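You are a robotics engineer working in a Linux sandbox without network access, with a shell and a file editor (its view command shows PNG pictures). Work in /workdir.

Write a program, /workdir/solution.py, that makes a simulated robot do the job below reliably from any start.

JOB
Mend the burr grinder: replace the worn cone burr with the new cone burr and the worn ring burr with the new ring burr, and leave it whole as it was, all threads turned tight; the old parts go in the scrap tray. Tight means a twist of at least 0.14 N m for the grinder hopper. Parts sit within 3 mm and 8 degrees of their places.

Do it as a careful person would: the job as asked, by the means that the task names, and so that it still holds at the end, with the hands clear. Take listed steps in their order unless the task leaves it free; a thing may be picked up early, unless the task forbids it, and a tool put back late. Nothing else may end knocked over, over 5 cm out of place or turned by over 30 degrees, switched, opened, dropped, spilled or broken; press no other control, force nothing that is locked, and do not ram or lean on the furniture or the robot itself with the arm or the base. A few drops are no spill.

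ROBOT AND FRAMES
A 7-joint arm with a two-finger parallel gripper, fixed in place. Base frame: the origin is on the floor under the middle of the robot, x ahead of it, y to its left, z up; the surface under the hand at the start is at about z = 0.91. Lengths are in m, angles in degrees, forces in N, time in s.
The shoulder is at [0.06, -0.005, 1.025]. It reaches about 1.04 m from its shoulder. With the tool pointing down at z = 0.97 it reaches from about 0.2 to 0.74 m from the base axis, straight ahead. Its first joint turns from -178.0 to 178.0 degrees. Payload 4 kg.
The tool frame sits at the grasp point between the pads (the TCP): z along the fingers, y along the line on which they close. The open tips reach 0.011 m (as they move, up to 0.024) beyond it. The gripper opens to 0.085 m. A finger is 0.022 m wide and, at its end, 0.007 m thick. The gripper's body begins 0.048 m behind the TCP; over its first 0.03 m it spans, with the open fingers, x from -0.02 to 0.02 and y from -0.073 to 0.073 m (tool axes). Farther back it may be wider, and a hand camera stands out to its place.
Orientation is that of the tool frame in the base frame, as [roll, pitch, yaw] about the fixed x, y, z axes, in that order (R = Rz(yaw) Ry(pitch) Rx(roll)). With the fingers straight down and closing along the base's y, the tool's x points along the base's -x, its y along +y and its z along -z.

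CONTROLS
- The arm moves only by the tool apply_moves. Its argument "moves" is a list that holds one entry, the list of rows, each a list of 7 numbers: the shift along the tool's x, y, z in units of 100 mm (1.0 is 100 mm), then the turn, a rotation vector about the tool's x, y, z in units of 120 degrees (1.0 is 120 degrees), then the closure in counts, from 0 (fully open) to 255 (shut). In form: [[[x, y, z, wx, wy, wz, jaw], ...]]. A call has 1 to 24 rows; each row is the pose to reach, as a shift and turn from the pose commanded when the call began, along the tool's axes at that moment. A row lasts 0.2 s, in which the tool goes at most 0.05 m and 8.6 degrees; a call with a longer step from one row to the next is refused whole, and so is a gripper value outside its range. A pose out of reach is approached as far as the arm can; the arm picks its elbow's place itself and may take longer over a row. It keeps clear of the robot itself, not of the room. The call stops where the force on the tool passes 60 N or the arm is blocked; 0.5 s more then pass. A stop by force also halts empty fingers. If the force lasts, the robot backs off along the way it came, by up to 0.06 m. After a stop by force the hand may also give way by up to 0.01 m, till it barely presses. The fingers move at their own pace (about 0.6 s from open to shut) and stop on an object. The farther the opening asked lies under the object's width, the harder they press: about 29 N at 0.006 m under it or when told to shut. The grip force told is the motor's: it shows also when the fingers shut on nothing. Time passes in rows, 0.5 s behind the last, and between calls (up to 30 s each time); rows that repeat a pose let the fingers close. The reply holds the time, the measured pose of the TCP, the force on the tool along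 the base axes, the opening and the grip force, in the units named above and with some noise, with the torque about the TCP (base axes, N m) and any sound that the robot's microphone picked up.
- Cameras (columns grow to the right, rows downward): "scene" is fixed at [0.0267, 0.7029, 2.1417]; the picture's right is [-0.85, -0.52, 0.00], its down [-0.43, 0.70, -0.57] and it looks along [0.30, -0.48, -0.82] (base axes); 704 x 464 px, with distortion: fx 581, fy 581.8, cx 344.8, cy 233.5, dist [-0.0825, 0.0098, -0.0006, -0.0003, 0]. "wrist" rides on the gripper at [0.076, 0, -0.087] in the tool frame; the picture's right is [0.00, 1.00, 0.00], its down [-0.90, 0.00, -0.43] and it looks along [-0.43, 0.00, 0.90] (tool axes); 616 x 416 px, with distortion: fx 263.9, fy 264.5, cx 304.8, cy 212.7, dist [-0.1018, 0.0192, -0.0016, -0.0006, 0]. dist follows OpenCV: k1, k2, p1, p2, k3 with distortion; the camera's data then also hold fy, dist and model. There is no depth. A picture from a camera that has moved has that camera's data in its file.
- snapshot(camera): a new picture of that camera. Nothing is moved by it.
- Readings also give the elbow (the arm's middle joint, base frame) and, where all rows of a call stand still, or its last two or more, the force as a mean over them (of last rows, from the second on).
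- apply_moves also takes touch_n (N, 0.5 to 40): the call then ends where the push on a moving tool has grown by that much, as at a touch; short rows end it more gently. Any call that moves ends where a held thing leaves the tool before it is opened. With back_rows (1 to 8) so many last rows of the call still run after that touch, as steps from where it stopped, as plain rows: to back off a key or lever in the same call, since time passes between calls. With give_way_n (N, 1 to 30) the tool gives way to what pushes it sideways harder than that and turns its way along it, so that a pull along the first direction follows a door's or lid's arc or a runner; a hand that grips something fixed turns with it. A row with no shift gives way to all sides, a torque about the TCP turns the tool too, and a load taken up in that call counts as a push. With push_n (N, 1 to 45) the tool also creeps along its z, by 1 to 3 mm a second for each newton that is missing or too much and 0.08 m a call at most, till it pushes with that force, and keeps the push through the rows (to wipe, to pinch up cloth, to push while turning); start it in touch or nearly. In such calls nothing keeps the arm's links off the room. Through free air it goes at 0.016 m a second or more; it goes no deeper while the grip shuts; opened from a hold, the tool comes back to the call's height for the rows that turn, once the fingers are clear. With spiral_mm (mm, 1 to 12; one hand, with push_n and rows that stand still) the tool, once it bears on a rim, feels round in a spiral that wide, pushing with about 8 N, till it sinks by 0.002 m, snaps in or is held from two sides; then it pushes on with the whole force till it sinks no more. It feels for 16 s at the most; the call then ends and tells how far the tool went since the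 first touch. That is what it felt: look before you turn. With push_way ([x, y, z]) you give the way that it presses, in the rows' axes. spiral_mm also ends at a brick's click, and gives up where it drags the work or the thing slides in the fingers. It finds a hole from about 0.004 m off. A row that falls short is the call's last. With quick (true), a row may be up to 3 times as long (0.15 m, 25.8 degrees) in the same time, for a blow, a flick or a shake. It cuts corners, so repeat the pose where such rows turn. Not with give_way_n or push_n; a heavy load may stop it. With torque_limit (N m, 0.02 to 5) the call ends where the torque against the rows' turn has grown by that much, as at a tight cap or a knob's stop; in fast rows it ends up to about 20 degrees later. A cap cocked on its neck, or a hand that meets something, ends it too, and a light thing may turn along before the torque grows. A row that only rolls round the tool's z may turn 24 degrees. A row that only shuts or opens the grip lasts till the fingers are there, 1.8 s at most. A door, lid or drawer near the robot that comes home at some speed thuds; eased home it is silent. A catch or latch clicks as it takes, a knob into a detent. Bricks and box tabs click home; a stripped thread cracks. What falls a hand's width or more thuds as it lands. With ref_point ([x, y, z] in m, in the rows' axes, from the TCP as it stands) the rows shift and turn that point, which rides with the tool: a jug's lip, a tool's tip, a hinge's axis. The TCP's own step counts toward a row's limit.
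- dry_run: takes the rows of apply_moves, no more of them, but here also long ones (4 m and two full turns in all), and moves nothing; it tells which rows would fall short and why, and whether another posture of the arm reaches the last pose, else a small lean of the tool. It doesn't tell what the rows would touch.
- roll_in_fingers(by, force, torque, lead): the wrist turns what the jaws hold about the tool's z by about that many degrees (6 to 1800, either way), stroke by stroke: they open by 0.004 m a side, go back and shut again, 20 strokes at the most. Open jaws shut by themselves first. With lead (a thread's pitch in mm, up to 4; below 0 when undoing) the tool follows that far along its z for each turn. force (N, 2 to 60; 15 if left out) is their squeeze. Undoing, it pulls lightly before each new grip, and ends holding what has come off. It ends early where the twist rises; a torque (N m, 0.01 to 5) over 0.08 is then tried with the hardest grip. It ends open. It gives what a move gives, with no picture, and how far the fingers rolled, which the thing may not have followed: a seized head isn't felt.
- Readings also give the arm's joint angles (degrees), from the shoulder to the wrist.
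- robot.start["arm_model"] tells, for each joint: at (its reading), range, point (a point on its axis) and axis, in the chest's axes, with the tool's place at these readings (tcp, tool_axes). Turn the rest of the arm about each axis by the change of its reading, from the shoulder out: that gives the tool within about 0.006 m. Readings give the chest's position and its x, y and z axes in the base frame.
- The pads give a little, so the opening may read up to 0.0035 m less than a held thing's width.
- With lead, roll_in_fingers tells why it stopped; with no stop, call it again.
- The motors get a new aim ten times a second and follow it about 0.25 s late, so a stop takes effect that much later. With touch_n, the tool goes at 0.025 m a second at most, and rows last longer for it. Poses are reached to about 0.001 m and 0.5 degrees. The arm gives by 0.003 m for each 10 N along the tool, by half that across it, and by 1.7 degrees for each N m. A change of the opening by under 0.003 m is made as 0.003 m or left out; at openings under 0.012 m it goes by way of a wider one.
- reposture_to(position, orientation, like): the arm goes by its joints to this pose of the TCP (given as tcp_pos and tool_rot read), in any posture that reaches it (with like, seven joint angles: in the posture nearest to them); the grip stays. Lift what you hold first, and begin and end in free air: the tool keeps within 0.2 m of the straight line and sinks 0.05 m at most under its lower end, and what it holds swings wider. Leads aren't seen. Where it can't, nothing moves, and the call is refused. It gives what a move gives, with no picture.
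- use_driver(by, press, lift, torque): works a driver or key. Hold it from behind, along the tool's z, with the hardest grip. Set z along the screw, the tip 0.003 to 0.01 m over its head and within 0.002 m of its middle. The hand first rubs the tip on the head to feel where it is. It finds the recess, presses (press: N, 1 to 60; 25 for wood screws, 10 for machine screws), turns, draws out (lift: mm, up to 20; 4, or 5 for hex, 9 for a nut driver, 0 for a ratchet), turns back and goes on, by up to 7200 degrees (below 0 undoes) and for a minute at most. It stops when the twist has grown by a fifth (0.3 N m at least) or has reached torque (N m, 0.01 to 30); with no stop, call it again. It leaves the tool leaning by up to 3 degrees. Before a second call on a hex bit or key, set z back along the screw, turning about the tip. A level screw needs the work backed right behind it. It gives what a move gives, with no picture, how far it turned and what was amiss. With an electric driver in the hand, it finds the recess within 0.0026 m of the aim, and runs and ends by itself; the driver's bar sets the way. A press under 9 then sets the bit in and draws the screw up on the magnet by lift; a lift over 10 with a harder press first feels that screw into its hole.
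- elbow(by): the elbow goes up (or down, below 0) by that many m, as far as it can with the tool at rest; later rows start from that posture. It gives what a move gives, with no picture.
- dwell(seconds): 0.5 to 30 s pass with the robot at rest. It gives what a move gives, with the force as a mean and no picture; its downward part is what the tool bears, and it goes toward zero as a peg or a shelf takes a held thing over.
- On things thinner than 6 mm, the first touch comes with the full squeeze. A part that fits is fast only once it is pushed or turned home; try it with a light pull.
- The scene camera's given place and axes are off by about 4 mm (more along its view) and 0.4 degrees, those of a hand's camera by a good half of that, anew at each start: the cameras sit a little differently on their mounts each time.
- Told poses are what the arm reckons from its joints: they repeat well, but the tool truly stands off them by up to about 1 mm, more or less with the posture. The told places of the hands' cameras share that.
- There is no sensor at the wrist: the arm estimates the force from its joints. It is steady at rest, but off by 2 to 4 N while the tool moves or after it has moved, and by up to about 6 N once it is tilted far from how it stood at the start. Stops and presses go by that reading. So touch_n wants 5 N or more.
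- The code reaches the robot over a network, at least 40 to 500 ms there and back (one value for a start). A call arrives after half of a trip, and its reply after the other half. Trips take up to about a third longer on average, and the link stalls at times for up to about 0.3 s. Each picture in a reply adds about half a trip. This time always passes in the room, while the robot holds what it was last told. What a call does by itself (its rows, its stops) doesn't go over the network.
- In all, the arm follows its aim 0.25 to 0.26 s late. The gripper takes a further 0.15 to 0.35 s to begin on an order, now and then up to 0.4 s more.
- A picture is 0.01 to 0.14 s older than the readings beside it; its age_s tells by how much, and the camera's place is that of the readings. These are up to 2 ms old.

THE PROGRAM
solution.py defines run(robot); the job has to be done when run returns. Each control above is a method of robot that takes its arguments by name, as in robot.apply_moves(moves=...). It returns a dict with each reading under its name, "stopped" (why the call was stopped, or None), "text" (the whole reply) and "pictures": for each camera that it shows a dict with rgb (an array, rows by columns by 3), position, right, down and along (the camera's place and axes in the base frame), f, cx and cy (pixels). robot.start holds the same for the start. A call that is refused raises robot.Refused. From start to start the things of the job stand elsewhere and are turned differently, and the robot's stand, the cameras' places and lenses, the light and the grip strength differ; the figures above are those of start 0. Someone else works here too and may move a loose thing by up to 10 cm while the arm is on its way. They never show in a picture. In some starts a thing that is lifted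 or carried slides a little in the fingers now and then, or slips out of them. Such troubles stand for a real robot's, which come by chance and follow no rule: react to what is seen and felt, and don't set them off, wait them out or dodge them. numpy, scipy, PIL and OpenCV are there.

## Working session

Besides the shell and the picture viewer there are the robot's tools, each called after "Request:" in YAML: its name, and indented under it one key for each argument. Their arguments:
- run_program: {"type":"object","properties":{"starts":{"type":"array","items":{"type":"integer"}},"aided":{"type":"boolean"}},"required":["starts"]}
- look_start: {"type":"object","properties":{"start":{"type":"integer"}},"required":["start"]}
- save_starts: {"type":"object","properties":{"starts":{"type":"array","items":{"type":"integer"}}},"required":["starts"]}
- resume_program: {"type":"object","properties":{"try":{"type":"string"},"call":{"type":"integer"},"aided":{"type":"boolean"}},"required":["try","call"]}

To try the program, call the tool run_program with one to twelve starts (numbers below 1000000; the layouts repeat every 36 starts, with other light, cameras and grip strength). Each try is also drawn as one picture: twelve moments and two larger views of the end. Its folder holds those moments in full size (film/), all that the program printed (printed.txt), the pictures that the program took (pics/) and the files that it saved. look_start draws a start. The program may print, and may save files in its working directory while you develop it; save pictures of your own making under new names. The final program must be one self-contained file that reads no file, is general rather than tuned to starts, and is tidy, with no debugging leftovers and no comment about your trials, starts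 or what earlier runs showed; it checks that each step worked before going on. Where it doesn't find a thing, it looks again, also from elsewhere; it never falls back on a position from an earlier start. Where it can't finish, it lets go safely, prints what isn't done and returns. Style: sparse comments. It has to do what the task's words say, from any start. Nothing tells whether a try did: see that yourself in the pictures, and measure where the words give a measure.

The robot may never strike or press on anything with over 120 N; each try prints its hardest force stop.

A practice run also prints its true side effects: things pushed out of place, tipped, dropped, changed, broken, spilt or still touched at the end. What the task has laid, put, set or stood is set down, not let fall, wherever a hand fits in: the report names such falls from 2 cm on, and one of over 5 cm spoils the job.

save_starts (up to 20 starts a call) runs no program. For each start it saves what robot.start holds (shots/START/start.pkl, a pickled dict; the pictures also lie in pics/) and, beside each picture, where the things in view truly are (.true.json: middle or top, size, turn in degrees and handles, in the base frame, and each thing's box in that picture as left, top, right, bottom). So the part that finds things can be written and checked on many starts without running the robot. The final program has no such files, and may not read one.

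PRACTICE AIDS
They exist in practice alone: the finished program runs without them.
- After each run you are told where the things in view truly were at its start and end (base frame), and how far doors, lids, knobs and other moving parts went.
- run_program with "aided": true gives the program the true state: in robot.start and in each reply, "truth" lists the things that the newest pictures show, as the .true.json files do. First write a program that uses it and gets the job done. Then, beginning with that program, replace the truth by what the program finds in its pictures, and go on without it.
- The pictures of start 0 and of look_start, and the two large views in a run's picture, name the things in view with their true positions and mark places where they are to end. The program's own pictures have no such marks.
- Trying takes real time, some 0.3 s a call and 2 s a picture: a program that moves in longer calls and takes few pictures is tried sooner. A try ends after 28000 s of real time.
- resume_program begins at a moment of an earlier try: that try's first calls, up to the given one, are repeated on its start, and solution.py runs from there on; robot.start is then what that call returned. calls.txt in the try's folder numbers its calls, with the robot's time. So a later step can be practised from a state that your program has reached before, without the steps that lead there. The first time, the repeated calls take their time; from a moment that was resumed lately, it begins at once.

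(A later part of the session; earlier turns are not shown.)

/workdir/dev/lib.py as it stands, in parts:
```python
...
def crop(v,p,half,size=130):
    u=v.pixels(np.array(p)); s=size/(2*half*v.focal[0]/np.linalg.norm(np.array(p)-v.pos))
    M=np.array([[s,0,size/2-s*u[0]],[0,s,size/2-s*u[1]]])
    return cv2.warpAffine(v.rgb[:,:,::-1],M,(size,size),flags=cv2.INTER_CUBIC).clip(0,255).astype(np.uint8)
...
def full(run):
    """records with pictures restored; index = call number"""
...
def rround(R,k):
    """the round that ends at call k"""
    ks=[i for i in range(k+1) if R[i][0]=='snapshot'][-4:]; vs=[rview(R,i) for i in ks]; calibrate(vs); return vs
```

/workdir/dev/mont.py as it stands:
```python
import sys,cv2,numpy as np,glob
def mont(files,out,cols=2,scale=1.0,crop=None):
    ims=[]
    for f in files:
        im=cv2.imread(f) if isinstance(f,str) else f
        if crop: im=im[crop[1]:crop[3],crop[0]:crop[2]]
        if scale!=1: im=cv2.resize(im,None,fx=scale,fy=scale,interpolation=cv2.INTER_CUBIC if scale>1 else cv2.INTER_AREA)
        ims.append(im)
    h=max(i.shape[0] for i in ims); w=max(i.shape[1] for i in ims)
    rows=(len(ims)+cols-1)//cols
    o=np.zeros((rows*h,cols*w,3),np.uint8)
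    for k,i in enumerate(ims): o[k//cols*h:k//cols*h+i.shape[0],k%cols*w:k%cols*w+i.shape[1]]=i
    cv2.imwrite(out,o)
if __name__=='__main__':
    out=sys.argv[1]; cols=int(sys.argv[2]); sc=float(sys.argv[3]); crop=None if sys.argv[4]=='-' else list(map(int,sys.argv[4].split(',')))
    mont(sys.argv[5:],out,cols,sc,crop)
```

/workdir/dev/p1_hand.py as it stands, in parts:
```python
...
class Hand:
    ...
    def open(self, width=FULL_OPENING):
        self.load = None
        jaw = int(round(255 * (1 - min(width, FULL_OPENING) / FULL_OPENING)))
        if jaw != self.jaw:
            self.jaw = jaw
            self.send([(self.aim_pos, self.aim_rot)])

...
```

```bash
cd /workdir && cat dev/p6*.py
```

```text
# ---------------------------------------------------------------- the job

class Job:
    def __init__(self, robot):
        self.robot, self.hand = robot, Hand(robot)
        self.hopper = Part("hopper", HOPPER, fitted=True)
        self.worn_ring = Part("worn ring burr", RING, worn=True, fitted=True)
        self.worn_cone = Part("worn cone burr", CONE, worn=True, fitted=True)
        self.cone, self.ring = Part("new cone burr", CONE), Part("new ring burr", RING)
        self.room = Room([self.hopper, self.worn_ring, self.worn_cone, self.cone, self.ring])
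        self.held, self.scrapped, self.on_thread = None, [], False
        self.body, self.seat_in_doubt = None, False

    def steps(self):
        return [("find the grinder", self.find_grinder),
                ("look over the counter", self.look_around),
                ("take off the hopper", self.take_off_hopper),
                ("put the worn ring burr in the tray", lambda: self.scrap(self.worn_ring, 1)),
                ("put the worn cone burr in the tray", lambda: self.scrap(self.worn_cone, -1)),
                ("fit the new cone burr", lambda: self.fit_burr(self.cone, self.insert_cone)),
                ("fit the new ring burr", lambda: self.fit_burr(self.ring, self.insert_ring)),
                ("screw on the hopper", self.fit_hopper)]

    # ------------------------------------------------------------ getting about

    def cross(self, goal, creep=False):
        """Up and across to over the stance; a load is carried no higher than the things on the way make it."""
        hand, start = self.hand, self.hand.goal
        count = int(max(apart(start.pos, goal.pos) / 0.03, abs(goal.yaw - start.yaw) / 7.5)) + 1
        way = [start] + start.path_to(goal, 3 * count)
        lowest = min(start.pos[2] + 0.025, goal.pos[2]) if hand.load else max(start.pos[2], goal.pos[2])
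        heights, unclear = np.full(len(way), lowest), np.arange(len(way))
        load = hand.load and hand.load.moved(np.eye(3), UP * 0.007)  # it may have slid down in the fingers
        while len(unclear) and heights.max() < 1.25:
            stances = [way[k].at_height(heights[k]) for k in unclear]
            clear = self.room.gaps(stances, hand.width, load, self.held).min(1) > 0.011
            if load:
                clear &= [load.moved(s.rot, s.pos).bottom > COUNTER + 0.043 for s in stances]
            unclear = unclear[~clear]
            heights[unclear] += 0.01
        heights[[0, -1]] = np.maximum(heights[[0, -1]], [start.pos[2], goal.pos[2]])
        via = [way[k].at_height(min(heights[:k + 4].max(), heights[max(k - 3, 0):].max()))
               for k in range(0, len(way), 3)]
        if via[0].pos[2] > start.pos[2] + 0.001:
            hand.go(via[0], 0.025)
        if not creep:
            hand.go(via[-1], via=via[1:-1])
        elif hand.feel(via[-1], 12, via[1:-1]):
            raise Mishap("the hand met something on its way")

    def travel(self, goal):
        """Near a possible wall the hand turns where it has room and creeps the rest; it also creeps when low."""
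        hand, room = self.hand, self.room
        if room.wall_gaps(hand.goal.path_to(goal, 20), hand.width).min() < 0.008:
            for stance in (hand.goal, goal):
                place = at(room.inward(stance.pos), stance.pos[2])
                self.cross(Stance(place, bearing(place) + stance.twist))
        self.cross(goal, creep=room.wall_gaps([goal], hand.width)[0] < 0.008)
        if hand.goal.pos[2] > max(goal.pos[2], 1.04) + 0.001:
            hand.go(goal.at_height(max(goal.pos[2], 1.04)), 0.025)
        if hand.goal.pos[2] > goal.pos[2] + 0.001 and hand.feel(goal):
            raise Mishap("the hand met something on its way down")

    def untwist(self):
        hand, room = self.hand, self.room
        hand.move(hand.goal.at_height(1.22), 0.025)
        if room.walls is not None:
            toward = bearing(room.beside(-0.1, 0))
            with suppress(Mishap):
                self.travel(Stance(at(SHOULDER[:2] + 0.35 * unit(toward), 1.22), toward + hand.goal.twist))
        hand.plain_posture()

    def round_of_views(self, xy, z):
        """Four pictures, a quarter turn apart; they also calibrate the camera."""
        hand, room = self.hand, self.room
        mapped = room.walls is not None
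        hand.open()
        if hand.twisted:
            self.untwist()
        xy = SHOULDER[:2] + unit(bearing(xy)) * np.clip(apart(xy, SHOULDER), 0.27, 0.62)
        place = at(room.inward(xy) if mapped else xy, z)
        twists = range(45, 316, 15) if hand.goal.twist < 180 else range(315, 44, -15)
        stances = [Stance(place, bearing(place) + twist) for twist in twists]
        if mapped:
            while room.gaps(stances, FULL_OPENING).min() < 0.012 and stances[0].pos[2] < 1.24:
                stances = [s.raised(0.01) for s in stances]
            self.travel(stances[0])
        views = []
        for stance in stances[::6]:
            if views or not mapped:
                hand.go(stance)
            views.append(hand.look())
        hand.mount = calibrate(views)
        return views

    # ------------------------------------------------------------ looking

    def look_from_above(self):
        view = View(self.robot.snapshot(camera="scene")["pictures"]["scene"])
        hand = self.hand
        joints = [SHOULDER, np.array(hand.now["elbow"]), hand.pos - WRIST * hand.rot[:, 2], hand.pos - 0.06 * hand.rot[:, 2]]
        for a, b in zip(joints, joints[1:]):
            view.hide(np.array([a, b])[:, None] + 0.05 * AROUND)
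        return guess_grinder(view)

    def find_grinder(self):
        hand, high = self.hand, TRAVEL + 0.04
        hand.open()
        self.untwist()
        home, guesses = bearing(hand.pos), self.look_from_above()
        for side in (30, -30):
            if max(merit for merit, _ in guesses) < 0.75:
                place = at(SHOULDER[:2] + 0.3 * unit(home + side), high)
                hand.go(Stance(place, bearing(place) + 45))
                guesses += self.look_from_above()
        likely = [xy for merit, xy in sorted(guesses, key=lambda guess: -guess[0])[:4] if merit > 0.5]
        others = [SHOULDER[:2] + reach * unit(home + side) for side in (0, 22, -22, 44) for reach in (0.38, 0.52)]
        for xy in likely + others:
            views = self.round_of_views(xy, high)
            foot, sharp = spot_hopper(views)
            if sharp > 0.45 and apart(foot, hand.pos) > 0.04:
                views = self.round_of_views(foot, high)
                foot, sharp = spot_hopper(views)
            if sharp > 0.53 and abs(foot[2] - DECK) < 0.02:
                self.room.place_grinder(foot, body_yaw(views, foot))
                self.room.note(CounterScan(views))
                return
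        raise Mishap("the grinder is not in sight")

    def look_around(self):
        for left in (-0.19, 0.19):
            self.survey(self.room.beside(-0.09, left), TRAVEL)

    def survey(self, xy, z):
        """Looks round one spot and brings the room up to date; returns the loose parts that it saw."""
        room, views = self.room, self.round_of_views(xy, z)
        scan = CounterScan(views)
        room.note(scan)
        room.find_leaflet()
        tray_seen = room.find_tray(views)
        loose = [p for p in room.parts if not p.fitted and p not in self.scrapped]
        on_counter = {shape: scan.poses(shape) for shape in {p.shape for p in loose}}
        finds = []
        for part in loose:
            poses = [p for p in on_counter[part.shape] if not room.deck.covers(p.middle, -0.005)
                     and not (room.tray and room.tray.covers(p.middle))]
            if apart(self.hand.pos, room.axis) < 0.07:
                poses += poses_on_plain(views, room.deck, part)
            if tray_seen and part.worn:
                poses += poses_on_plain(views, room.tray, part)
            finds += [(pose, part) for pose in poses if pose.score > 0.5 and scan.is_rusty(pose) == part.worn]
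        taken, seen = [p.pose for p in self.scrapped], []
        for pose, part in sorted(finds, key=lambda find: -find[0].score):
            if part in seen or any(np.linalg.norm(pose.middle - other.middle) < 0.8 * (other.shape.radius + part.shape.radius)
                                   for other in taken):
                continue
            if part.shape is HOPPER:
                pose = scan.dark_end_down(pose)
            elif part.shape is RING and part.pose and pose.axis @ part.pose.axis < -0.3:
                pose = pose.reversed()
            part.steady = pose.tilt < 10 and not 0.05 < scan.pad_share(pose.foot, part.shape.radius + 0.005) < 0.95
            level = scan.level(pose.foot) if pose.foot[2] < DECK - 0.02 else pose.foot[2]
            part.pose = pose.plumb(level) if part.steady else pose
            taken.append(pose)
            seen.append(part)
        return seen

    def find(self, part):
        """Looks where the part was last, then all round the grinder, until it has a close view of it."""
        room = self.room
        places = [room.beside(*place) for place in ((-0.09, 0.19), (0, 0), (-0.09, -0.19), (-0.19, 0), (0.04, 0.18),
                                                    (0.03, -0.16), (-0.18, 0.28), (0.08, 0.3), (-0.18, -0.24))]
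        if part.pose:
            places = [part.pose.middle] + sorted(places, key=lambda xy: apart(xy, part.pose.middle))
        for k, xy in enumerate(places):
            high = k > 0 or not part.pose or room.deck.covers(xy, 0.06)
            for _ in range(3):
                if part not in self.survey(xy, TRAVEL if high else 1.105):
                    break
                on_deck = part.pose.bottom > DECK - 0.02
                if apart(xy, part.pose.middle) < 0.035 and (on_deck or not high):
                    return part.pose
                xy, high = part.pose.middle, on_deck
            if k == 0 and apart(xy, room.axis) < 0.04 and self.feel_for(part) is not None:
                return part.pose
        raise Lost(f"the {part.name} is not in sight")

    def centre_seat(self):
        """The rim of the worn ring burr gives the seat's axis most exactly."""
        room = self.room
        views = self.round_of_views(room.axis, DECK + 0.068)
        foot, sharp = fit_free(views, RING_RIM, at(room.axis, DECK), 0.012)
        if sharp < 0.5:
            raise Mishap("the worn ring burr is not on its seat")
        room.place_grinder(foot, room.yaw)
        self.body = fit_body(views, room.axis, room.yaw)[0]

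    def follow_grinder(self):
        """Looks whether the grinder has been pushed since the seat was measured."""
        room = self.room
        body, yaw = fit_body(self.round_of_views(room.axis, DECK + 0.068), room.axis, room.yaw)
        if apart(body, self.body) > 0.0015:
            room.place_grinder(room.axis + body - self.body, yaw)
            self.body = body

    def feel_for(self, part):
        """With the fingertips on the part's top: how far it stands over its place on the seat, if it is there."""
        hand, shape = self.hand, part.shape
        width = 0.0 if shape is CONE else shape.width - 0.010
        level = DECK + shape.height + finger_length(width)
        over = Stance(at(self.room.axis, level + 0.03), bearing(self.room.axis) + np.clip(hand.goal.twist, 45, 315))
        self.travel(over)
        hand.open(width)
        for _ in range(2):
            touched, height = hand.feel(over.at_height(level - 0.007), 6), hand.pos[2] - level
            if height < 0.003:
                break
        hand.rise(over.pos[2])
        if not touched or not -0.003 < height < 0.013:
            return None
        part.pose, part.steady = shape.standing(at(self.room.axis, DECK + height)), True
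        return height

    # ------------------------------------------------------------ taking and putting down

    def take(self, part):
        hand, room = self.hand, self.room
        options = list(grips(part))
        stances = [stance for stance, _, _ in options]
        costs = np.array([cost for _, _, cost in options])
        for width in {width for _, width, _ in options}:
            same = np.array([w == width for _, w, _ in options])
            costs += same * room.cramp(stances, min(width + 0.024, FULL_OPENING), ignore=part)
        stance, width, _ = options[costs.argmin()]
        hand.open(width + 0.024)
        above = stance.raised(part.pose.hoops()[..., 2].max() + 0.028 - stance.pos[2])
        self.travel(above)
        if self.has_gone(part):
            raise Mishap(f"the {part.name} is no longer where it was seen")
        part.failed_grips.append(stance)
        if hand.feel(stance):
            if hand.pos[2] > stance.pos[2] + 0.006:
                raise Mishap(f"the hand met something beside the {part.name}")
            hand.rise(hand.pos[2] + 0.0025)
        if not -0.005 < hand.shut() - width < 0.009:
            raise Mishap(f"the fingers did not get hold of the {part.name}")
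        part.failed_grips.pop()
        self.hold(part, part.pose)

    def hold(self, part, pose):
        self.hand.hold(pose)
        self.held, part.fitted = part, False

    def has_gone(self, part):
        """One look from close by. A part that was missed here before, and found again, is taken to be there."""
        pose = part.pose
        on_seat = apart(pose.foot, self.room.axis) < 0.003
        if pose.tilt > 10 or on_seat or (part.missed and apart(part.missed.middle, pose.middle) < 0.008):
            return False
        outline = CONE_OUTLINE if part.shape is CONE else part.shape.top
        foot, sharp = fit_level([self.hand.look()], outline, pose.foot, 0.008, pose.rot)
        part.missed = pose if sharp < 0.44 or apart(foot, pose.foot) > 0.005 else None
        return part.missed is not None

    def placements(self, xy, level, tilt):
        """Stances, all round, in which the load rests on the level with its middle over xy."""
        for twist in range(20, 341, 20):
            stance = Stance(at(xy, level + 0.05), bearing(xy) + twist, tuple(tilt))
            load = self.hand.load.moved(stance.rot, np.zeros(3))
            yield replace(stance, pos=at(xy - load.middle[:2], level - load.bottom))

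    def lower(self, stance):
        """Lowers the load until it is borne; tells whether that was at the expected height."""
        hand = self.hand
        return hand.feel(stance.raised(-0.012), 6) and hand.pos[2] < stance.pos[2] + 0.017

    def release(self):
        """Opens a little and draws the fingers back along their length."""
        hand = self.hand
        self.held.pose, self.held = hand.load.moved(hand.rot, hand.pos), None
        hand.open(hand.width + 0.016)
        here = replace(hand.goal, pos=hand.aim_pos)
        hand.go(replace(here, pos=here.pos - 0.055 * hand.rot[:, 2]), 0.02)

    def set_aside(self):
        """Stands the load on a roomy spot; if it cannot be righted in one go, it is laid down nearer to that."""
        hand, room, part = self.hand, self.room, self.held
        tilt = righting_tilt(hand.load.axis)
        if not can_right(tilt):
            tilt = (0, 60) if hand.load.axis[2] > 0.7 else hand.goal.tilt
        for _ in range(3):
            options = [(stance, cost + 3 * abs(stance.lean) + abs(stance.twist - 180) * (0.002 + abs(tilt[1]) / 3000))
                       for xy, cost in room.roomy_spots(hand.pos, part) for stance in self.placements(xy, COUNTER, tilt)]
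            if not options:
                break
            stances, costs = zip(*options)
            stance = stances[np.argmin(costs + room.cramp(stances, hand.width + 0.016, hand.load, part))]
            self.travel(stance.raised(0.035))
            if self.lower(stance):
                return self.release()
            room.bare[np.linalg.norm(room.grid.xy - stance.pos[:2], axis=-1) < 0.04] = False
            hand.rise(hand.pos[2] + 0.03)
        raise Mishap(f"there is no room to put the {part.name} down")

    def fetch(self, part):
        """Ends with the part hanging straight in the fingers."""
        for _ in range(5):
            self.find(part)
            self.take(part)
            if part.steady and self.hand.rot[2, 2] < np.cos(np.radians(178)):
                return
            self.set_aside()
        raise Mishap(f"the {part.name} does not come to stand straight")

    # ------------------------------------------------------------ taking the grinder apart

    def over_hopper(self, height):
        hand = self.hand
        stance = Stance.facing(at(self.room.axis, DECK + HOPPER.grip_height + height), bearing(self.room.axis) + 180)
        hand.open()
        if apart(hand.pos, stance.pos) > 0.008:
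            self.travel(stance.at_height(TRAVEL))
            if hand.feel(stance):
                raise Mishap("a finger met the hopper")
        hand.settle(stance)

    def lifts_off(self):
        """Tries the hopper with a light pull."""
        hand = self.hand
        if abs(hand.shut() - HOPPER.width) > 0.005:
            raise Mishap("the hopper is not between the fingers")
        return not hand.feel(hand.goal.raised(0.012), 6)

    def unscrew(self):
        """Ends with the hopper off its thread and in the fingers."""
        hand, told = self.hand, ""
        turned_by = 0 if self.hopper.fitted else 720
        for _ in range(8):
            self.over_hopper(0.006 * min(turned_by / 540, 1))
            if told or turned_by >= 720:
                if self.lifts_off():
                    break
                self.over_hopper(0.006 * min(turned_by / 540, 1))
            told = hand.roll(by=-240, lead=-4, force=25)
            turned_by += abs(hand.now["fingers rolled"])
            if "come off" in told:
                break
        else:
            raise Mishap("the hopper does not come off")
        self.hold(self.hopper, HOPPER.standing(hand.pos - UP * HOPPER.grip_height))

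    def take_off_hopper(self):
        hopper = self.hopper
        if not hopper.fitted and self.find(hopper).bottom < DECK - 0.02:
            return
        if hopper.pose.tilt < 10 and apart(hopper.pose.foot, self.room.axis) < 0.003:
            self.unscrew()
        else:
            self.take(hopper)
        self.set_aside()

    def scrap(self, part, end):
        hand, room = self.hand, self.room
        if not part.fitted:
            self.find(part)
        elif part is self.worn_ring:
            self.centre_seat()
        if not room.tray:
            self.seek_tray()
        self.take(part)
        tray = room.tray
        ends = [end] + [-end] * len(self.scrapped)
        tilt = righting_tilt(hand.load.axis) if abs(hand.load.axis[2]) > 0.8 else (0, 0)
        stances = [stance for side in ends for stance in self.placements(
            tray.middle[:2] + tray.rot[:2, 0] * 0.031 * side, COUNTER + 0.004, tilt if can_right(tilt) else (0, 0))]
        stance = stances[np.argmin(room.cramp(stances, hand.width + 0.016, hand.load, part))]
        self.travel(stance.raised(0.05))
        view, load = hand.look(), hand.load.moved(hand.rot, hand.pos)
        view.hide(load.hoops(1.2))
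        if not (room.tray_under(view, load.middle) and self.lower(stance)):
            hand.rise(stance.pos[2] + 0.05)
            self.set_aside()
            room.tray = None
            raise Mishap("the tray is no longer where it was seen")
        self.release()
        self.scrapped.append(part)

    def seek_tray(self):
        for place in ((-0.09, -0.19), (-0.19, 0), (0.03, -0.2), (-0.18, -0.26), (-0.09, 0.19)):
            if self.room.find_tray(self.round_of_views(self.room.beside(*place), TRAVEL)):
                return
        raise Mishap("the scrap tray is not in sight")

    # ------------------------------------------------------------ putting it together

    def height_on_seat(self):
        return (self.hand.pos + self.hand.rot @ self.hand.load.foot)[2] - DECK

    def onto_seat(self, twist, hover):
        """Centres the held part over the seat and lowers it till it touches."""
        hand, axis = self.hand, self.room.axis

        def stance(height):
            upright = Stance(at(axis, DECK + height - FLIP[2] @ hand.load.foot), bearing(axis) + twist)
            return replace(upright, pos=at(axis, DECK + height) - upright.rot @ hand.load.foot)

        self.travel(stance(hover + 0.006))
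        hand.settle(stance(hover))
        hand.feel(stance(-0.004), 5)

    def work_in(self, sweep, sunk):
        """Turns the part under a light push, circling a little, until it has sunk that low or turns no more."""
        hand, blocked = self.hand, np.inf
        last = hand.goal.yaw - sweep
        for _ in range(sweep // 6):
            if self.height_on_seat() < sunk or hand.goal.yaw < last:
                break
            if hand.press(5, 8, -12, 0.0007, torque_limit=0.3):
                if blocked - hand.goal.yaw < 4:
                    break
                blocked = hand.goal.yaw
                hand.press(6, 6, 2)
        hand.press(8, 10)

    def feel_round(self):
        self.hand.press(8, 3, spiral_mm=4)
        self.hand.goal = replace(self.hand.goal, pos=self.hand.pos)

    def insert_cone(self):
        self.onto_seat(270, 0.034)
        self.work_in(70, 0.009)
        if self.height_on_seat() > 0.009:
            self.feel_round()
            self.work_in(70, 0.009)
        if self.height_on_seat() > 0.014:
            raise Mishap("the new cone burr does not find its shaft")
        # The hexagon has play: turn against one side of it, then back to the middle.
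        self.hand.press(5, 10, -28)
        self.hand.press(5, 5, 11)

    def insert_ring(self):
        self.onto_seat(290, 0.026)
        self.work_in(200, self.height_on_seat() - 0.003)
        if self.height_on_seat() > 0.023:
            raise Mishap("the new ring burr does not find its slots")

    def sits(self, part):
        """Feels whether the part is down in its place."""
        height = self.feel_for(part)
        if height is None:
            raise Mishap(f"the {part.name} is not on the seat")
        part.fitted = height < 0.003
        self.seat_in_doubt = not part.fitted
        return part.fitted

    def fetch_for_seat(self, part):
        if self.seat_in_doubt:
            self.follow_grinder()
        self.fetch(part)
        self.seat_in_doubt = True

    def fit_burr(self, part, insert):
        self.fetch_for_seat(part)
        for _ in range(3):
            insert()
            self.release()
            if self.sits(part):
                return
            self.take(part)
        raise Mishap(f"the {part.name} does not go down into its place")

    def fit_hopper(self):
        hand, hopper = self.hand, self.hopper
        if self.on_thread:
            self.unscrew()
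            self.on_thread = False
            self.set_aside()
        self.fetch_for_seat(hopper)
        self.onto_seat(180, 0.042)
        if self.height_on_seat() > 0.011:
            self.feel_round()
        if self.height_on_seat() > 0.02:
            raise Mishap("the hopper does not find its thread")
        hopper.pose, self.on_thread, self.held = HOPPER.standing(at(self.room.axis, DECK)), True, None
        for k in range(5):
            if k:
                self.over_hopper(0.0)
            if "torque asked" in hand.roll(by=240, lead=4, torque=0.3, force=25):
                if self.sits(hopper):
                    return
                break
        raise Mishap("the hopper does not come tight")

    # ------------------------------------------------------------ after a mishap

    def recover(self):
        """Ends with empty fingers, clear of everything."""
        hand = self.hand
        hand.goal = hand.stance
        if hand.load:
            if hand.fell_short:
                self.untwist()
            self.set_aside()
        elif self.held:
            level = DECK if self.room.deck.covers(hand.pos) else COUNTER
            self.held.pose, self.held = self.held.shape.standing(at(hand.pos, level)), None
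        if hand.jaw == 255:
            hand.open(hand.width + 0.016)
        if hand.twisted:
            self.untwist()
        hand.rise(max(hand.goal.pos[2], TRAVEL))

    def let_go(self):
        hand = self.hand
        if hand.load:
            hand.feel(hand.stance.at_height(COUNTER), 6)
            self.release()
        hand.move(hand.stance.at_height(TRAVEL + 0.04))
        hand.open()


def run(robot):
    job = Job(robot)
    steps, trouble = job.steps(), None
    mishaps = 0
    while steps and mishaps < 8:
        try:
            if trouble:
                job.recover()
            steps[0][1]()
            steps, trouble, mishaps = steps[1:], None, 0
        except (Mishap, robot.Refused) as error:
            trouble, mishaps = error, mishaps + (4 if isinstance(error, Lost) else 1)
    if steps:
        try:
            job.let_go()
        except (Mishap, robot.Refused) as error:
            print(f"Could not withdraw: {error}.")
        print(f"Stopped because {trouble}. Not done: {'; '.join(name for name, _ in steps)}.")
    else:
        print("The grinder is mended.")
```

```bash
cd /workdir && cat dev/lib.py dev/tail.py dev/x_drop.py dev/build.sh dev/tr.sh dev/sum.sh /tmp/ed.py; ls runs | tail -30; nproc; free -g
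```

```text
import pickle,glob,sys,time
sys.path.insert(0,'/workdir/dev')
from mont import mont
for _f in sorted(glob.glob('/workdir/dev/p[0-9]_*.py')): exec(compile(open(_f).read(),_f,'exec'))
STARTS=[1,2,5,6,7,8,9,10,20,23,35]
def load(s): return pickle.load(open(glob.glob(f'/workdir/runs/01[23]_start{s}/log.pkl')[0],'rb'))
def T(e,n):
    r=[t for t in e['truth'] if t['name']==n]
    return r[0] if r else None
def tagged(L,tag): return [e for e in L if e['tag']==tag]
def crop(v,p,half,size=130):
    u=v.pixels(np.array(p)); s=size/(2*half*v.focal[0]/np.linalg.norm(np.array(p)-v.pos))
    M=np.array([[s,0,size/2-s*u[0]],[0,s,size/2-s*u[1]]])
    return cv2.warpAffine(v.rgb[:,:,::-1],M,(size,size),flags=cv2.INTER_CUBIC).clip(0,255).astype(np.uint8)
class H:
    def __init__(s,e): s.pos,s.rot,s.width=e['tcp'],e['rot'],e['width']
def V(e,m=None):
    v=View(e['pic'],np.zeros(6) if m is None else m)
    if e['pic']['rgb'].shape[1]<700: v.hide_gripper(e['tcp'],e['rot'],e['width']/2)
    return v
import json
def shot(s):
    d=pickle.load(open(f'/workdir/shots/{s}/start.pkl','rb'))
    t=[t for f in glob.glob(f'/workdir/shots/{s}/**/*.true.json',recursive=True) for t in (lambda j: j if isinstance(j,list) else j.get('things',[]))(json.load(open(f)))]
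    return d,{x['name']:x for x in t}
np.set_printoptions(precision=2,suppress=True,linewidth=200)
def rec(run):
    d=glob.glob(f'/workdir/runs/{run}*')[0] if not run.startswith('/') else run
    R=pickle.load(open(d+'/rec.pkl','rb')); files=sorted(glob.glob(d+'/pics/*.png')); return d,R,files
def full(run):
    """records with pictures restored; index = call number"""
    d,R,files=rec(run); files=[f for f in files if not f.split('/')[-1].startswith('000_')]
    files.sort(key=lambda f:int(f.split('/')[-1].split('_')[0])); it=iter(files); last=R[0][2]
    for n,kw,r in R[1:]:
        if n=='snapshot':
            for p in r['pictures'].values(): p['file']=next(it)
            r['hand']=last
        elif 'tcp_pos' in r: last=r
    return R
def rview(R,k,mount=np.zeros(6)):
    r=R[k][2]; (cam,p),=r['pictures'].items(); p=dict(p,rgb=cv2.imread(p['file'])[:,:,::-1]); v=View(p,mount); h=r['hand']
    v.tcp=np.array(h['tcp_pos']); v.tool=Rotation.from_euler('xyz',h['tool_rot'],degrees=True).as_matrix()
    if cam=='wrist': v.hide_gripper(v.tcp,v.tool,h['grip_width']/2)
    v.truth={t['name']:t for t in r.get('truth') or [] if 'size' in t}
    return v
def rround(R,k):
    """the round that ends at call k"""
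    ks=[i for i in range(k+1) if R[i][0]=='snapshot'][-4:]; vs=[rview(R,i) for i in ks]; calibrate(vs); return vs


# ======================================================== development tracing
import pickle as _pickle, time as _time, traceback as _tb
_LOG = []
_TRUTH = {}
_REC = []
_NAMES = {'hopper': 'grinder hopper'}
_STATE = {'clock': 0.0, 'depth': 0, 'n': 0}
def _say(*a):
    _LOG.append('%4d %6.1f ' % (_STATE['n'], _STATE['clock']) + '  ' * _STATE['depth'] + ' '.join(str(x) for x in a))
def _mm(v): return np.round(np.asarray(v, float) * 1000, 1).tolist()
class _Proxy:
    def __init__(s, robot):
        s._r = robot; s.Refused = robot.Refused; s.start = robot.start; s._note('start', {}, robot.start)
    def _note(s, name, kw, r):
        _STATE['clock'] = r.get('clock', _STATE['clock'])
        for t in r.get('truth') or []:
            if 'centre' in t and 'size' in t:
                o = _TRUTH.get(t['name'])
                if o and t['name'] in ('burr grinder', 'grinder leaflet', 'scrap tray', 'spares pad') and (np.linalg.norm(np.subtract(o['centre'], t['centre'])) > 0.0019 or abs(wrap(o['yaw'] - t['yaw'])) > 1.5):
                    _say('!! MOVED', t['name'], o['centre'], o['yaw'], '->', t['centre'], t['yaw'])
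                _TRUTH[t['name']] = t
        c = dict(r)
        if name != 'start' and c.get('pictures'): c['pictures'] = {k: {a: b for a, b in p.items() if a != 'rgb'} for k, p in c['pictures'].items()}
        _REC.append((name, kw, c))
        st = r.get('stopped')
        if st or name == 'roll_in_fingers': _say('.', name, {k: v for k, v in kw.items() if k != 'moves'}, (st or '')[:75].replace('stopped in ', ''), _mm(r['tcp_pos']), r.get('fingers rolled', ''))
        for k in r:
            if ('sound' in k or 'hear' in k) and r[k]: _say('!! SOUND', r[k])
    def __getattr__(s, name):
        def call(**kw):
            _STATE['n'] += 1
            r = getattr(s._r, name)(**kw); s._note(name, kw, r); return r
        return call
def _vs(part):
    p = part.pose; t = _TRUTH.get(_NAMES.get(part.name, part.name))
    o = '%s %s tilt %.0f>%.0f sc %.2f %s' % (part.name, _mm(p.middle), p.tilt, heading(p.axis), p.score, 'steady' if part.steady else '')
    return o + (' err %s true tilt %s yaw %s' % (_mm(p.middle - t['centre']), t['tilt'], t['yaw']) if t else '')
def _trace(cls, name, after=None, enter=False):
    f = getattr(cls, name)
    def g(self, *a, **k):
        if enter: _say(name, *[x.name if isinstance(x, Part) else '' for x in a])
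        _STATE['depth'] += enter
        try: r = f(self, *a, **k)
        except Exception as e:
            if not getattr(e, 'told', 0): e.told = 1; _say('!! %s in %s: %s' % (type(e).__name__, name, e))
            raise
        finally: _STATE['depth'] -= enter
        if after: _say('  ' * enter + name + ':', after(self, r, *a))
        return r
    setattr(cls, name, g)
def _G(j, p): return _mm((np.asarray(p)[:2] - j.room.axis) @ axes(j.room.yaw))
def _st(j): g = j.hand.goal; return 'G%s z%.1f twist %.0f tilt %s w%.1f' % (_G(j, j.hand.pos), j.hand.pos[2] * 1000, g.twist, np.round(g.tilt).tolist(), j.hand.width * 1000)
def _gr(j):
    t = _TRUTH.get('burr grinder')
    return '%s yaw %.1f' % (_mm(j.room.axis), j.room.yaw) + (' err %s %.1f' % (_mm(j.room.axis - t['centre'][:2] - 0.0125 * unit(t['yaw'] + 90)), wrap(j.room.yaw - t['yaw'] - 90)) if t else '')
def _lf(j):
    t = _TRUTH.get('grinder leaflet'); b = j.room.leaflet; e = b.middle - b.rot @ [0.08, 0, 0.15]
    return 'edge G%s half %.0f' % (_G(j, e), b.half[1] * 1000) + (' vs true centre %s yaw err %.0f' % (_mm((e[:2] - t['centre'][:2]) @ axes(t['yaw'] + 90)), wrap(heading(b.rot[:, 0]) - t['yaw'] - 90)) if t else '')
for _n in ('take_off_hopper', 'scrap', 'fit_burr', 'fit_hopper', 'recover', 'let_go', 'find', 'unscrew', 'seek_tray'): _trace(Job, _n, None, True)
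_trace(Job, 'find_grinder', lambda j, r: _gr(j), True)
_trace(Job, 'look_around', lambda j, r: _lf(j), True)
_trace(Job, 'survey', lambda j, r, *a: 'at G%s z%.0f ' % (_G(j, j.hand.pos), j.hand.pos[2] * 1000) + ''.join('\n' + ' ' * 20 + _vs(p) for p in r))
_trace(Job, 'take', lambda j, r, *a: _st(j) + ' lean %.1f' % j.hand.goal.lean + ' load %s' % _mm(j.hand.load.foot), True)
_trace(Job, 'set_aside', lambda j, r: _st(j), True)
_trace(Job, 'lower', lambda j, r, s: '%s %s miss %.1f' % (r, _st(j), (j.hand.pos[2] - s.pos[2]) * 1000))
def _inhand(j):
    t = _TRUTH.get(_NAMES.get(j.held.name, j.held.name)); g = _TRUTH.get('burr grinder')
    return ' true: off %s h %.1f tilt %s yaw %s' % (_mm(np.subtract(t['centre'][:2], g['centre'][:2]) - 0.0125 * unit(g['yaw'] + 90)), (t['foot_top_z'][0] - DECK) * 1000, t['tilt'], t['yaw']) if t and g else ''
_trace(Job, 'onto_seat', lambda j, r, *a: '%s h %.1f' % (_st(j), j.height_on_seat() * 1000) + (_inhand(j) if 'truth' in j.robot.start and j.hand.look() else ''))
_trace(Hand, 'press', lambda h, r, *a: '%s z %.1f yaw %.1f f %s t %s' % (a, h.pos[2] * 1000, h.stance.yaw, np.round(h.now['contact_force'], 1).tolist(), np.round(h.now['ft_torque'], 2).tolist()))
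_trace(Job, 'cross', lambda j, r, g: _st(j) + ' wall %.0f j1 %.0f j3 %.0f' % (j.room.wall_gaps([g], j.hand.width)[0] * 1000, *j.hand.now['joint angles'][0:3:2]))
_trace(Hand, 'plain_posture', lambda h, r, *a: h.now['joint angles'])
_trace(Job, 'work_in', lambda j, r, *a: '%s %s h %.1f' % (r, _st(j), j.height_on_seat() * 1000))
_trace(Job, 'centre_seat', lambda j, r: _gr(j))
_trace(Job, 'follow_grinder', lambda j, r: _gr(j))
_trace(Job, 'feel_for', lambda j, r, p: '%s %s' % (r if r is None else round(r * 1000, 1), (j.hand.look() if 'truth' in j.robot.start else 0, _vs(p))[1]))
_trace(Job, 'lifts_off', lambda j, r: r)
_trace(Room, 'tray_under', lambda j, r, *a: r)
_trace(Room, 'find_tray', lambda m, r, *a: '%s ' % r + ((lambda t: 'err %s %.0f' % (_mm(m.tray.middle[:2] - t['centre'][:2]), wrap(heading(m.tray.rot[:, 0]) - t['yaw'], 180)) if t else '')(_TRUTH.get('scrap tray')) if r else ''))
_run = run
def run(robot):
    try: (globals().get('experiment') or _run)(_Proxy(robot))
    except Exception: _say(_tb.format_exc()); print(_tb.format_exc()[-700:])
    finally:
        open('trace.txt', 'w').write('\n'.join(_LOG) + '\n')
        if not globals().get('_REPLAY'): _pickle.dump(_REC, open('rec.pkl', 'wb'))
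        print(_STATE['n'], 'calls', '|'.join(l[l.index('!!'):][:90] for l in _LOG if '!!' in l)[:600])
# practice only: lets parts go in mid-carry to exercise the recovery
_DROPS = {'worn ring burr': 1, 'worn cone burr': 1, 'new cone burr': 3, 'new ring burr': 3, 'hopper': 0}
def experiment(robot):
    rng = np.random.default_rng(int(abs(sum(robot.start['joint angles'])) * 1000 + robot.start['pictures']['scene']['rgb'].sum()) + _SEED)
    left = dict(_DROPS); jobs = []
    init = Job.__init__
    def init2(self, r): init(self, r); jobs.append(self)
    Job.__init__ = init2
    go = Hand.go
    def go2(hand, goal, step=0.035, via=()):
        j = jobs[0]
        if hand.load and len(via) > 1 and left[j.held.name] and max(s.pos[2] for s in [hand.goal, *via]) > 1.11 and (j.held.fitted is False):
            way = [*via, goal]; ends = [hand.stance] + way
            poses = sum([hand.leg(a, b, step) for a, b in zip(ends, ends[1:])], [])
            k = int(rng.integers(0, max(1, len(poses) - 1))); poses = poses[:k + 4]
            if len(poses) <= 24:
                left[j.held.name] -= 1
                jaw = int(255 * (1 - min(hand.width + 0.012, 0.085) / 0.0851))
                rows = [[*map(float, hand.aim_rot.T @ (p - hand.aim_pos) * 10), *map(float, rotvec(hand.aim_rot.T @ r) / 120), 255 if i < k else jaw] for i, (p, r) in enumerate(poses)]
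                hand.now = robot.apply_moves(moves=[rows]); hand.resync(); hand.load = None; hand.jaw = jaw
                robot.dwell(seconds=2)
                _say('!! DROP', j.held.name, _st(j))
                raise Mishap('dropped on purpose')
        return go(hand, goal, step, via)
    Hand.go = go2
    Job.fit_hopper = Job.fit_hopper if _DROPS['hopper'] else (lambda self: None)
    _run(robot)
_SEED = 0
#!/bin/bash
# build.sh [final | extra.py]
cd /workdir
if [ "$1" = final ]; then cat dev/p[0-9]_*.py > solution.py; else cat dev/p[0-9]_*.py dev/tail.py $1 > solution.py; fi
python -m py_compile solution.py && wc -l solution.py; rm -rf __pycache__
#!/bin/bash
# tr.sh run from to [exclude]
awk -v a=$2 -v b=$3 '{ if (substr($0,1,4) ~ /[0-9]/) n=substr($0,1,4)+0; if (n>=a && n<=b) print }' /workdir/runs/$1/trace.txt | grep -vE "${4:-find_tray}" | sed 's/  */ /g; s/the force on the tool changed by as much as was asked; th[a-z]*//; s/apply_moves //; s/tilt \[-*0.0, -*0.0\]//' | cut -c1-${5:-150}
#!/bin/bash
for d in /workdir/runs/$1*; do echo "== $(basename $d)"; grep -E "${2:-!!|onto_seat|work_in|feel_for}" $d/trace.txt | cut -c1-${3:-150} | sed 's/  */ /g' | head -${4:-30}; done
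import re
def sub(f, a, b, n=1):
    s = open(f).read()
    assert s.count(a) >= 1, (f, a[:60])
    assert n == 0 or s.count(a) == n, (f, s.count(a), a[:60])
    open(f, 'w').write(s.replace(a, b))
def between(f, a, b, new):
    s = open(f).read(); i = s.index(a); j = s.index(b, i + 1) if b else len(s)
    open(f, 'w').write(s[:i] + new + s[j:])
P0,P1,P2,P3,P4,P5,P6=['/workdir/dev/'+n for n in 'p0_head.py p1_hand.py p2_view.py p3_outline.py p4_scan.py p5_room.py p6_job.py'.split()]
TAIL='/workdir/dev/tail.py'
019_start9
020_start0
021_start15
021_start9
022_start12
022_start13
022_start16
022_start17
022_start18
022_start19
022_start20
022_start21
022_start22
022_start24
022_start25
022_start26
023_start12
023_start17
023_start23
023_start25
023_start28
023_start32
024_start25
024_start27
024_start29
024_start30
024_start31
024_start33
024_start34
024_start35
2
               total        used        free      shared  buff/cache   available
Mem:               3           0           3           0           0           3
Swap:              0           0           0
```

```bash
cd /workdir && dev/sum.sh 024 'DROP|Mishap|Lost|Stopped|!!' 200 60
```

```text
== 024_start25
 65 178.7 !! SOUND thud
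 66 181.2 !! DROP worn ring burr G[-10.0, -120.7] z1026.9 twist 183 tilt [0, 0] w55.8
 66 181.2 !! Mishap in cross: dropped on purpose
 100 244.6 !! DROP worn cone burr G[-29.2, -238.1] z1013.5 twist 183 tilt [0, 0] w25.7
 100 244.6 !! Mishap in cross: dropped on purpose
 134 308.6 !! Mishap in take: the worn cone burr is no longer where it was seen
 179 401.3 !! DROP new cone burr G[-19.9, 22.1] z1154.5 twist 183 tilt [0, 0] w25.7
 179 401.3 !! Mishap in cross: dropped on purpose
 286 611.5 !! Lost in find: the new cone burr is not in sight
 387 809.5 !! Lost in find: the new cone burr is not in sight
== 024_start27
 83 249.7 !! DROP worn ring burr G[-48.2, -153.9] z997.5 twist 176 tilt [0, 0] w55.7
 83 249.7 !! Mishap in cross: dropped on purpose
 197 481.9 !! Lost in find: the worn ring burr is not in sight
 304 712.3 !! Lost in find: the worn ring burr is not in sight
== 024_start29
 75 197.1 !! MOVED scrap tray [0.414, -0.077, 0.924] -110.0 -> [0.413, -0.082, 0.924] -112.0
 75 197.1 !! SOUND thud
 76 199.7 !! DROP worn ring burr G[-6.6, -95.2] z1117.4 twist 176 tilt [0, 0] w55.7
 76 199.7 !! Mishap in cross: dropped on purpose
 172 396.5 !! Lost in find: the worn ring burr is not in sight
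 267 601.0 !! Lost in find: the worn ring burr is not in sight
== 024_start30
 69 189.9 !! MOVED scrap tray [0.392, -0.118, 0.924] -85.0 -> [0.391, -0.113, 0.924] -85.0
 70 192.5 !! DROP worn ring burr G[-61.1, -136.9] z998.2 twist 183 tilt [0, 0] w55.6
 70 192.5 !! Mishap in cross: dropped on purpose
 89 229.9 !! MOVED scrap tray [0.391, -0.113, 0.924] -85.0 -> [0.393, -0.113, 0.924] -85.0
 105 257.1 !! DROP worn cone burr G[-54.0, -193.6] z1013.6 twist 183 tilt [0, 0] w25.6
 105 257.1 !! Mishap in cross: dropped on purpose
 167 376.9 !! DROP new cone burr G[36.6, 99.1] z1135.8 twist 183 tilt [0, 0] w25.6
 167 376.9 !! Mishap in cross: dropped on purpose
 206 449.0 !! SOUND thud
 207 451.6 !! DROP new cone burr G[-0.1, -0.4] z1155.2 twist 209 tilt [0, 0] w26.9
 207 451.6 !! Mishap in cross: dropped on purpose
 318 675.9 !! Lost in find: the new cone burr is not in sight
 425 894.7 !! Lost in find: the new cone burr is not in sight
== 024_start31
 63 198.6 !! SOUND thud
 64 201.5 !! DROP worn ring burr G[19.2, -88.9] z1117.2 twist 183 tilt [0, 0] w55.6
 64 201.5 !! Mishap in cross: dropped on purpose
 104 285.4 !! SOUND thud
 105 288.3 !! DROP worn cone burr G[31.1, -137.1] z1013.8 twist 183 tilt [0, 0] w25.5
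 105 288.3 !! Mishap in cross: dropped on purpose
 150 386.3 !! DROP new cone burr G[36.0, 108.1] z1097.4 twist 181 tilt [0, 0] w25.5
 150 386.3 !! Mishap in cross: dropped on purpose
 228 559.7 !! Mishap in take: the new cone burr is no longer where it was seen
 282 677.2 !! Mishap in take: the fingers did not get hold of the new cone burr
 429 1014.6 !! Lost in find: the new cone burr is not in sight
 564 1327.1 !! Lost in find: the new cone burr is not in sight
== 024_start33
 78 208.4 !! MOVED scrap tray [0.523, -0.169, 0.924] -84.0 -> [0.509, -0.174, 0.924] -80.0
 78 208.4 !! MOVED grinder leaflet [0.731, -0.058, 1.043] -91.0 -> [0.734, -0.058, 1.043] -91.0
 78 208.4 !! SOUND thud
 79 211.2 !! DROP worn ring burr G[13.3, -61.1] z1127.4 twist 180 tilt [0, 0] w56.2
 79 211.2 !! Mishap in cross: dropped on purpose
 119 294.0 !! MOVED scrap tray [0.509, -0.174, 0.924] -80.0 -> [0.509, -0.176, 0.924] -80.0
 119 294.0 !! SOUND thud
 120 296.7 !! DROP worn cone burr G[20.4, -150.6] z1012.9 twist 180 tilt [0, 0] w26.6
 120 296.7 !! Mishap in cross: dropped on purpose
 204 483.1 !! Lost in find: the worn cone burr is not in sight
 287 669.4 !! Lost in find: the worn cone burr is not in sight
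== 024_start34
 72 201.4 !! MOVED scrap tray [0.502, -0.289, 0.924] -114.0 -> [0.497, -0.306, 0.924] -112.0
 72 201.4 !! SOUND thud
 73 204.1 !! DROP worn ring burr G[18.5, -90.5] z1117.5 twist 176 tilt [0, 0] w55.7
 73 204.1 !! Mishap in cross: dropped on purpose
 180 428.2 !! Lost in find: the worn ring burr is not in sight
 273 622.8 !! Lost in find: the worn ring burr is not in sight
== 024_start35
 67 201.1 !! SOUND thud
 68 204.0 !! DROP worn ring burr G[-19.2, -120.1] z1058.4 twist 180 tilt [0, 0] w56.0
 68 204.0 !! Mishap in cross: dropped on purpose
 103 274.1 !! DROP worn cone burr G[-11.7, -199.9] z1014.0 twist 180 tilt [0, 0] w25.5
 103 274.1 !! Mishap in cross: dropped on purpose
 187 468.1 !! Lost in find: the worn cone burr is not in sight
 270 665.6 !! Lost in find: the worn cone burr is not in sight
```

```bash
cd /workdir && for r in 27 29 33 34 35; do echo == $r; grep -nE "survey|DROP" runs/024_start$r/trace.txt | sed 's/  */ /g' | cut -c1-90 | awk '/DROP/{c=0} {if(c++<4)print}' | tail -8; done
cat > /tmp/a.py <<'E'
exec(open('/workdir/dev/lib.py').read())
for s,k0 in ((27,83),(29,76),(33,120),(34,73),(35,103),(25,179),(30,207),(31,282)):
    R=full(f'024_start{s}')
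    ks=[i for i in range(k0,len(R)) if R[i][0]=='snapshot']
    name={27:'worn ring burr',29:'worn ring burr',34:'worn ring burr',33:'worn cone burr',35:'worn cone burr'}.get(s,'new cone burr')
    ts=[(i,t) for i in ks for t in R[i][2].get('truth') or [] if t['name']==name]
    print(s,len(ks),len(ts),ts[0] if ts else None)
E
python /tmp/a.py
```

```text
== 27
7: 21 42.4 survey: at G[-91.6, -170.4] z1170 
11: 29 59.1 survey: at G[-89.9, 161.1] z1170 
35: 83 249.7 !! DROP worn ring burr G[-48.2, -153.9] z997.5 twist 176 tilt [0, 0] w55.7
42: 94 267.7 survey: at G[-47.9, -153.7] z1105 
46: 103 284.8 survey: at G[-90.1, -189.5] z1170 
50: 112 301.7 survey: at G[-47.3, -148.6] z1105 
== 29
7: 25 45.6 survey: at G[-92.5, -169.3] z1170 
11: 33 63.1 survey: at G[-89.9, 166.0] z1170 
34: 76 199.7 !! DROP worn ring burr G[-6.6, -95.2] z1117.4 twist 176 tilt [0, 0] w55.7
41: 86 214.4 survey: at G[-6.8, -95.1] z1170 
46: 94 229.6 survey: at G[29.7, -159.9] z1170 
50: 102 246.0 survey: at G[0.2, -0.1] z1170 
== 33
10: 33 63.6 survey: at G[-90.1, 163.8] z1170 
34: 79 211.2 !! DROP worn ring burr G[13.3, -61.1] z1127.4 twist 180 tilt [0, 0] w56.2
41: 89 228.1 survey: at G[13.4, -61.2] z1170 
47: 98 251.2 survey: at G[102.6, -79.7] z1106 
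62: 120 296.7 !! DROP worn cone burr G[20.4, -150.6] z1012.9 twist 180 tilt [0, 0] w26.6
69: 131 315.6 survey: at G[20.5, -150.9] z1105 
72: 140 332.4 survey: at G[30.2, -159.7] z1170 
76: 148 349.2 survey: at G[-90.2, -189.7] z1169 
== 34
7: 25 48.1 survey: at G[-89.6, -166.2] z1170 
11: 33 64.6 survey: at G[-89.9, 157.8] z1171 
34: 73 204.1 !! DROP worn ring burr G[18.5, -90.5] z1117.5 twist 176 tilt [0, 0] w55.7
41: 83 219.9 survey: at G[18.7, -90.4] z1171 
47: 92 237.8 survey: at G[54.6, -157.4] z1105 
51: 101 253.9 survey: at G[30.3, -159.9] z1170 
== 35
7: 21 44.0 survey: at G[-89.5, -190.4] z1170 
10: 29 61.5 survey: at G[-89.9, 189.6] z1170 
32: 68 204.0 !! DROP worn ring burr G[-19.2, -120.1] z1058.4 twist 180 tilt [0, 0] w56.0
39: 79 223.7 survey: at G[-18.9, -119.9] z1104 
52: 103 274.1 !! DROP worn cone burr G[-11.7, -199.9] z1014.0 twist 180 tilt [0, 0] w25.5
59: 114 294.8 survey: at G[-11.5, -200.1] z1105 
62: 123 314.3 survey: at G[30.2, -160.6] z1169 
65: 131 331.6 survey: at G[-90.0, -190.4] z1170 
27 100 78 (88, {'name': 'worn ring burr', 'centre': [0.405, -0.049, 0.927], 'size': [0.051, 0.044, 0.026], 'yaw': -170.0, 'tilt': 0, 'foot_top_z': [0.914, 0.94]})
29 88 57 (80, {'name': 'worn ring burr', 'centre': [0.508, -0.012, 0.932], 'size': [0.051, 0.044, 0.026], 'yaw': -62.0, 'tilt': 90, 'foot_top_z': [0.898, 0.966]})
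33 80 38 (125, {'name': 'worn cone burr', 'centre': [0.518, -0.074, 0.934], 'size': [0.024, 0.028, 0.044], 'yaw': -151.0, 'tilt': 45, 'foot_top_z': [0.906, 0.962]})
34 92 60 (77, {'name': 'worn ring burr', 'centre': [0.554, -0.21, 0.932], 'size': [0.051, 0.044, 0.026], 'yaw': -141.0, 'tilt': 90, 'foot_top_z': [0.904, 0.96]})
35 80 48 (108, {'name': 'worn cone burr', 'centre': [0.311, -0.505, 0.92], 'size': [0.024, 0.028, 0.044], 'yaw': -102.0, 'tilt': 98, 'foot_top_z': [0.899, 0.941]})
25 90 90 (184, {'name': 'new cone burr', 'centre': [0.401, 0.1, 1.082], 'size': [0.024, 0.028, 0.044], 'yaw': 102.0, 'tilt': 0, 'foot_top_z': [1.06, 1.104]})
30 97 97 (212, {'name': 'new cone burr', 'centre': [0.439, 0.128, 0.92], 'size': [0.024, 0.028, 0.044], 'yaw': -172.0, 'tilt': 98, 'foot_top_z': [0.905, 0.935]})
31 124 124 (288, {'name': 'new cone burr', 'centre': [0.454, 0.136, 0.92], 'size': [0.024, 0.028, 0.044], 'yaw': -53.0, 'tilt': 98, 'foot_top_z': [0.899, 0.941]})
```

```bash
cd /workdir && cat > /tmp/a.py <<'E'
exec(open('/workdir/dev/lib.py').read())
ims=[]
for s,k0,run in ((27,94,24),(29,86,24),(33,131,24),(34,83,24),(35,114,24),(25,188,24),(30,216,24),(31,292,24),(20,175,22)):
    R=full(f'0{run}_start{s}')
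    name={27:'worn ring burr',29:'worn ring burr',34:'worn ring burr',33:'worn cone burr',35:'worn cone burr'}.get(s,'new cone burr')
    k=max(i for i in range(k0+3) if R[i][0]=='snapshot')
    vs=rround(R,k)
    t=[v.truth[name] for v in vs if name in v.truth]
    print(s,k,t[:1])
    for v in vs: ims.append(crop(v,t[0]['centre'],0.07,180))
mont(ims,'v/a.png',8,1)
E
python /tmp/a.py
```

```text
27 94 [{'name': 'worn ring burr', 'centre': [0.405, -0.049, 0.927], 'size': [0.051, 0.044, 0.026], 'yaw': -170.0, 'tilt': 0, 'foot_top_z': [0.914, 0.94]}]
29 88 [{'name': 'worn ring burr', 'centre': [0.508, -0.012, 0.932], 'size': [0.051, 0.044, 0.026], 'yaw': -62.0, 'tilt': 90, 'foot_top_z': [0.898, 0.966]}]
33 131 [{'name': 'worn cone burr', 'centre': [0.518, -0.074, 0.934], 'size': [0.024, 0.028, 0.044], 'yaw': -151.0, 'tilt': 45, 'foot_top_z': [0.906, 0.962]}]
34 83 [{'name': 'worn ring burr', 'centre': [0.554, -0.21, 0.932], 'size': [0.051, 0.044, 0.026], 'yaw': -141.0, 'tilt': 90, 'foot_top_z': [0.904, 0.96]}]
35 114 [{'name': 'worn cone burr', 'centre': [0.311, -0.505, 0.92], 'size': [0.024, 0.028, 0.044], 'yaw': -102.0, 'tilt': 98, 'foot_top_z': [0.899, 0.941]}]
25 190 [{'name': 'new cone burr', 'centre': [0.401, 0.1, 1.082], 'size': [0.024, 0.028, 0.044], 'yaw': 102.0, 'tilt': 0, 'foot_top_z': [1.06, 1.104]}]
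30 218 [{'name': 'new cone burr', 'centre': [0.439, 0.128, 0.92], 'size': [0.024, 0.028, 0.044], 'yaw': -172.0, 'tilt': 98, 'foot_top_z': [0.905, 0.935]}]
31 294 [{'name': 'new cone burr', 'centre': [0.454, 0.136, 0.92], 'size': [0.024, 0.028, 0.044], 'yaw': -53.0, 'tilt': 98, 'foot_top_z': [0.899, 0.941]}]
20 175 [{'name': 'new cone burr', 'centre': [0.515, 0.174, 0.928], 'size': [0.024, 0.028, 0.044], 'yaw': 89.0, 'tilt': 126, 'foot_top_z': [0.904, 0.952]}]
```

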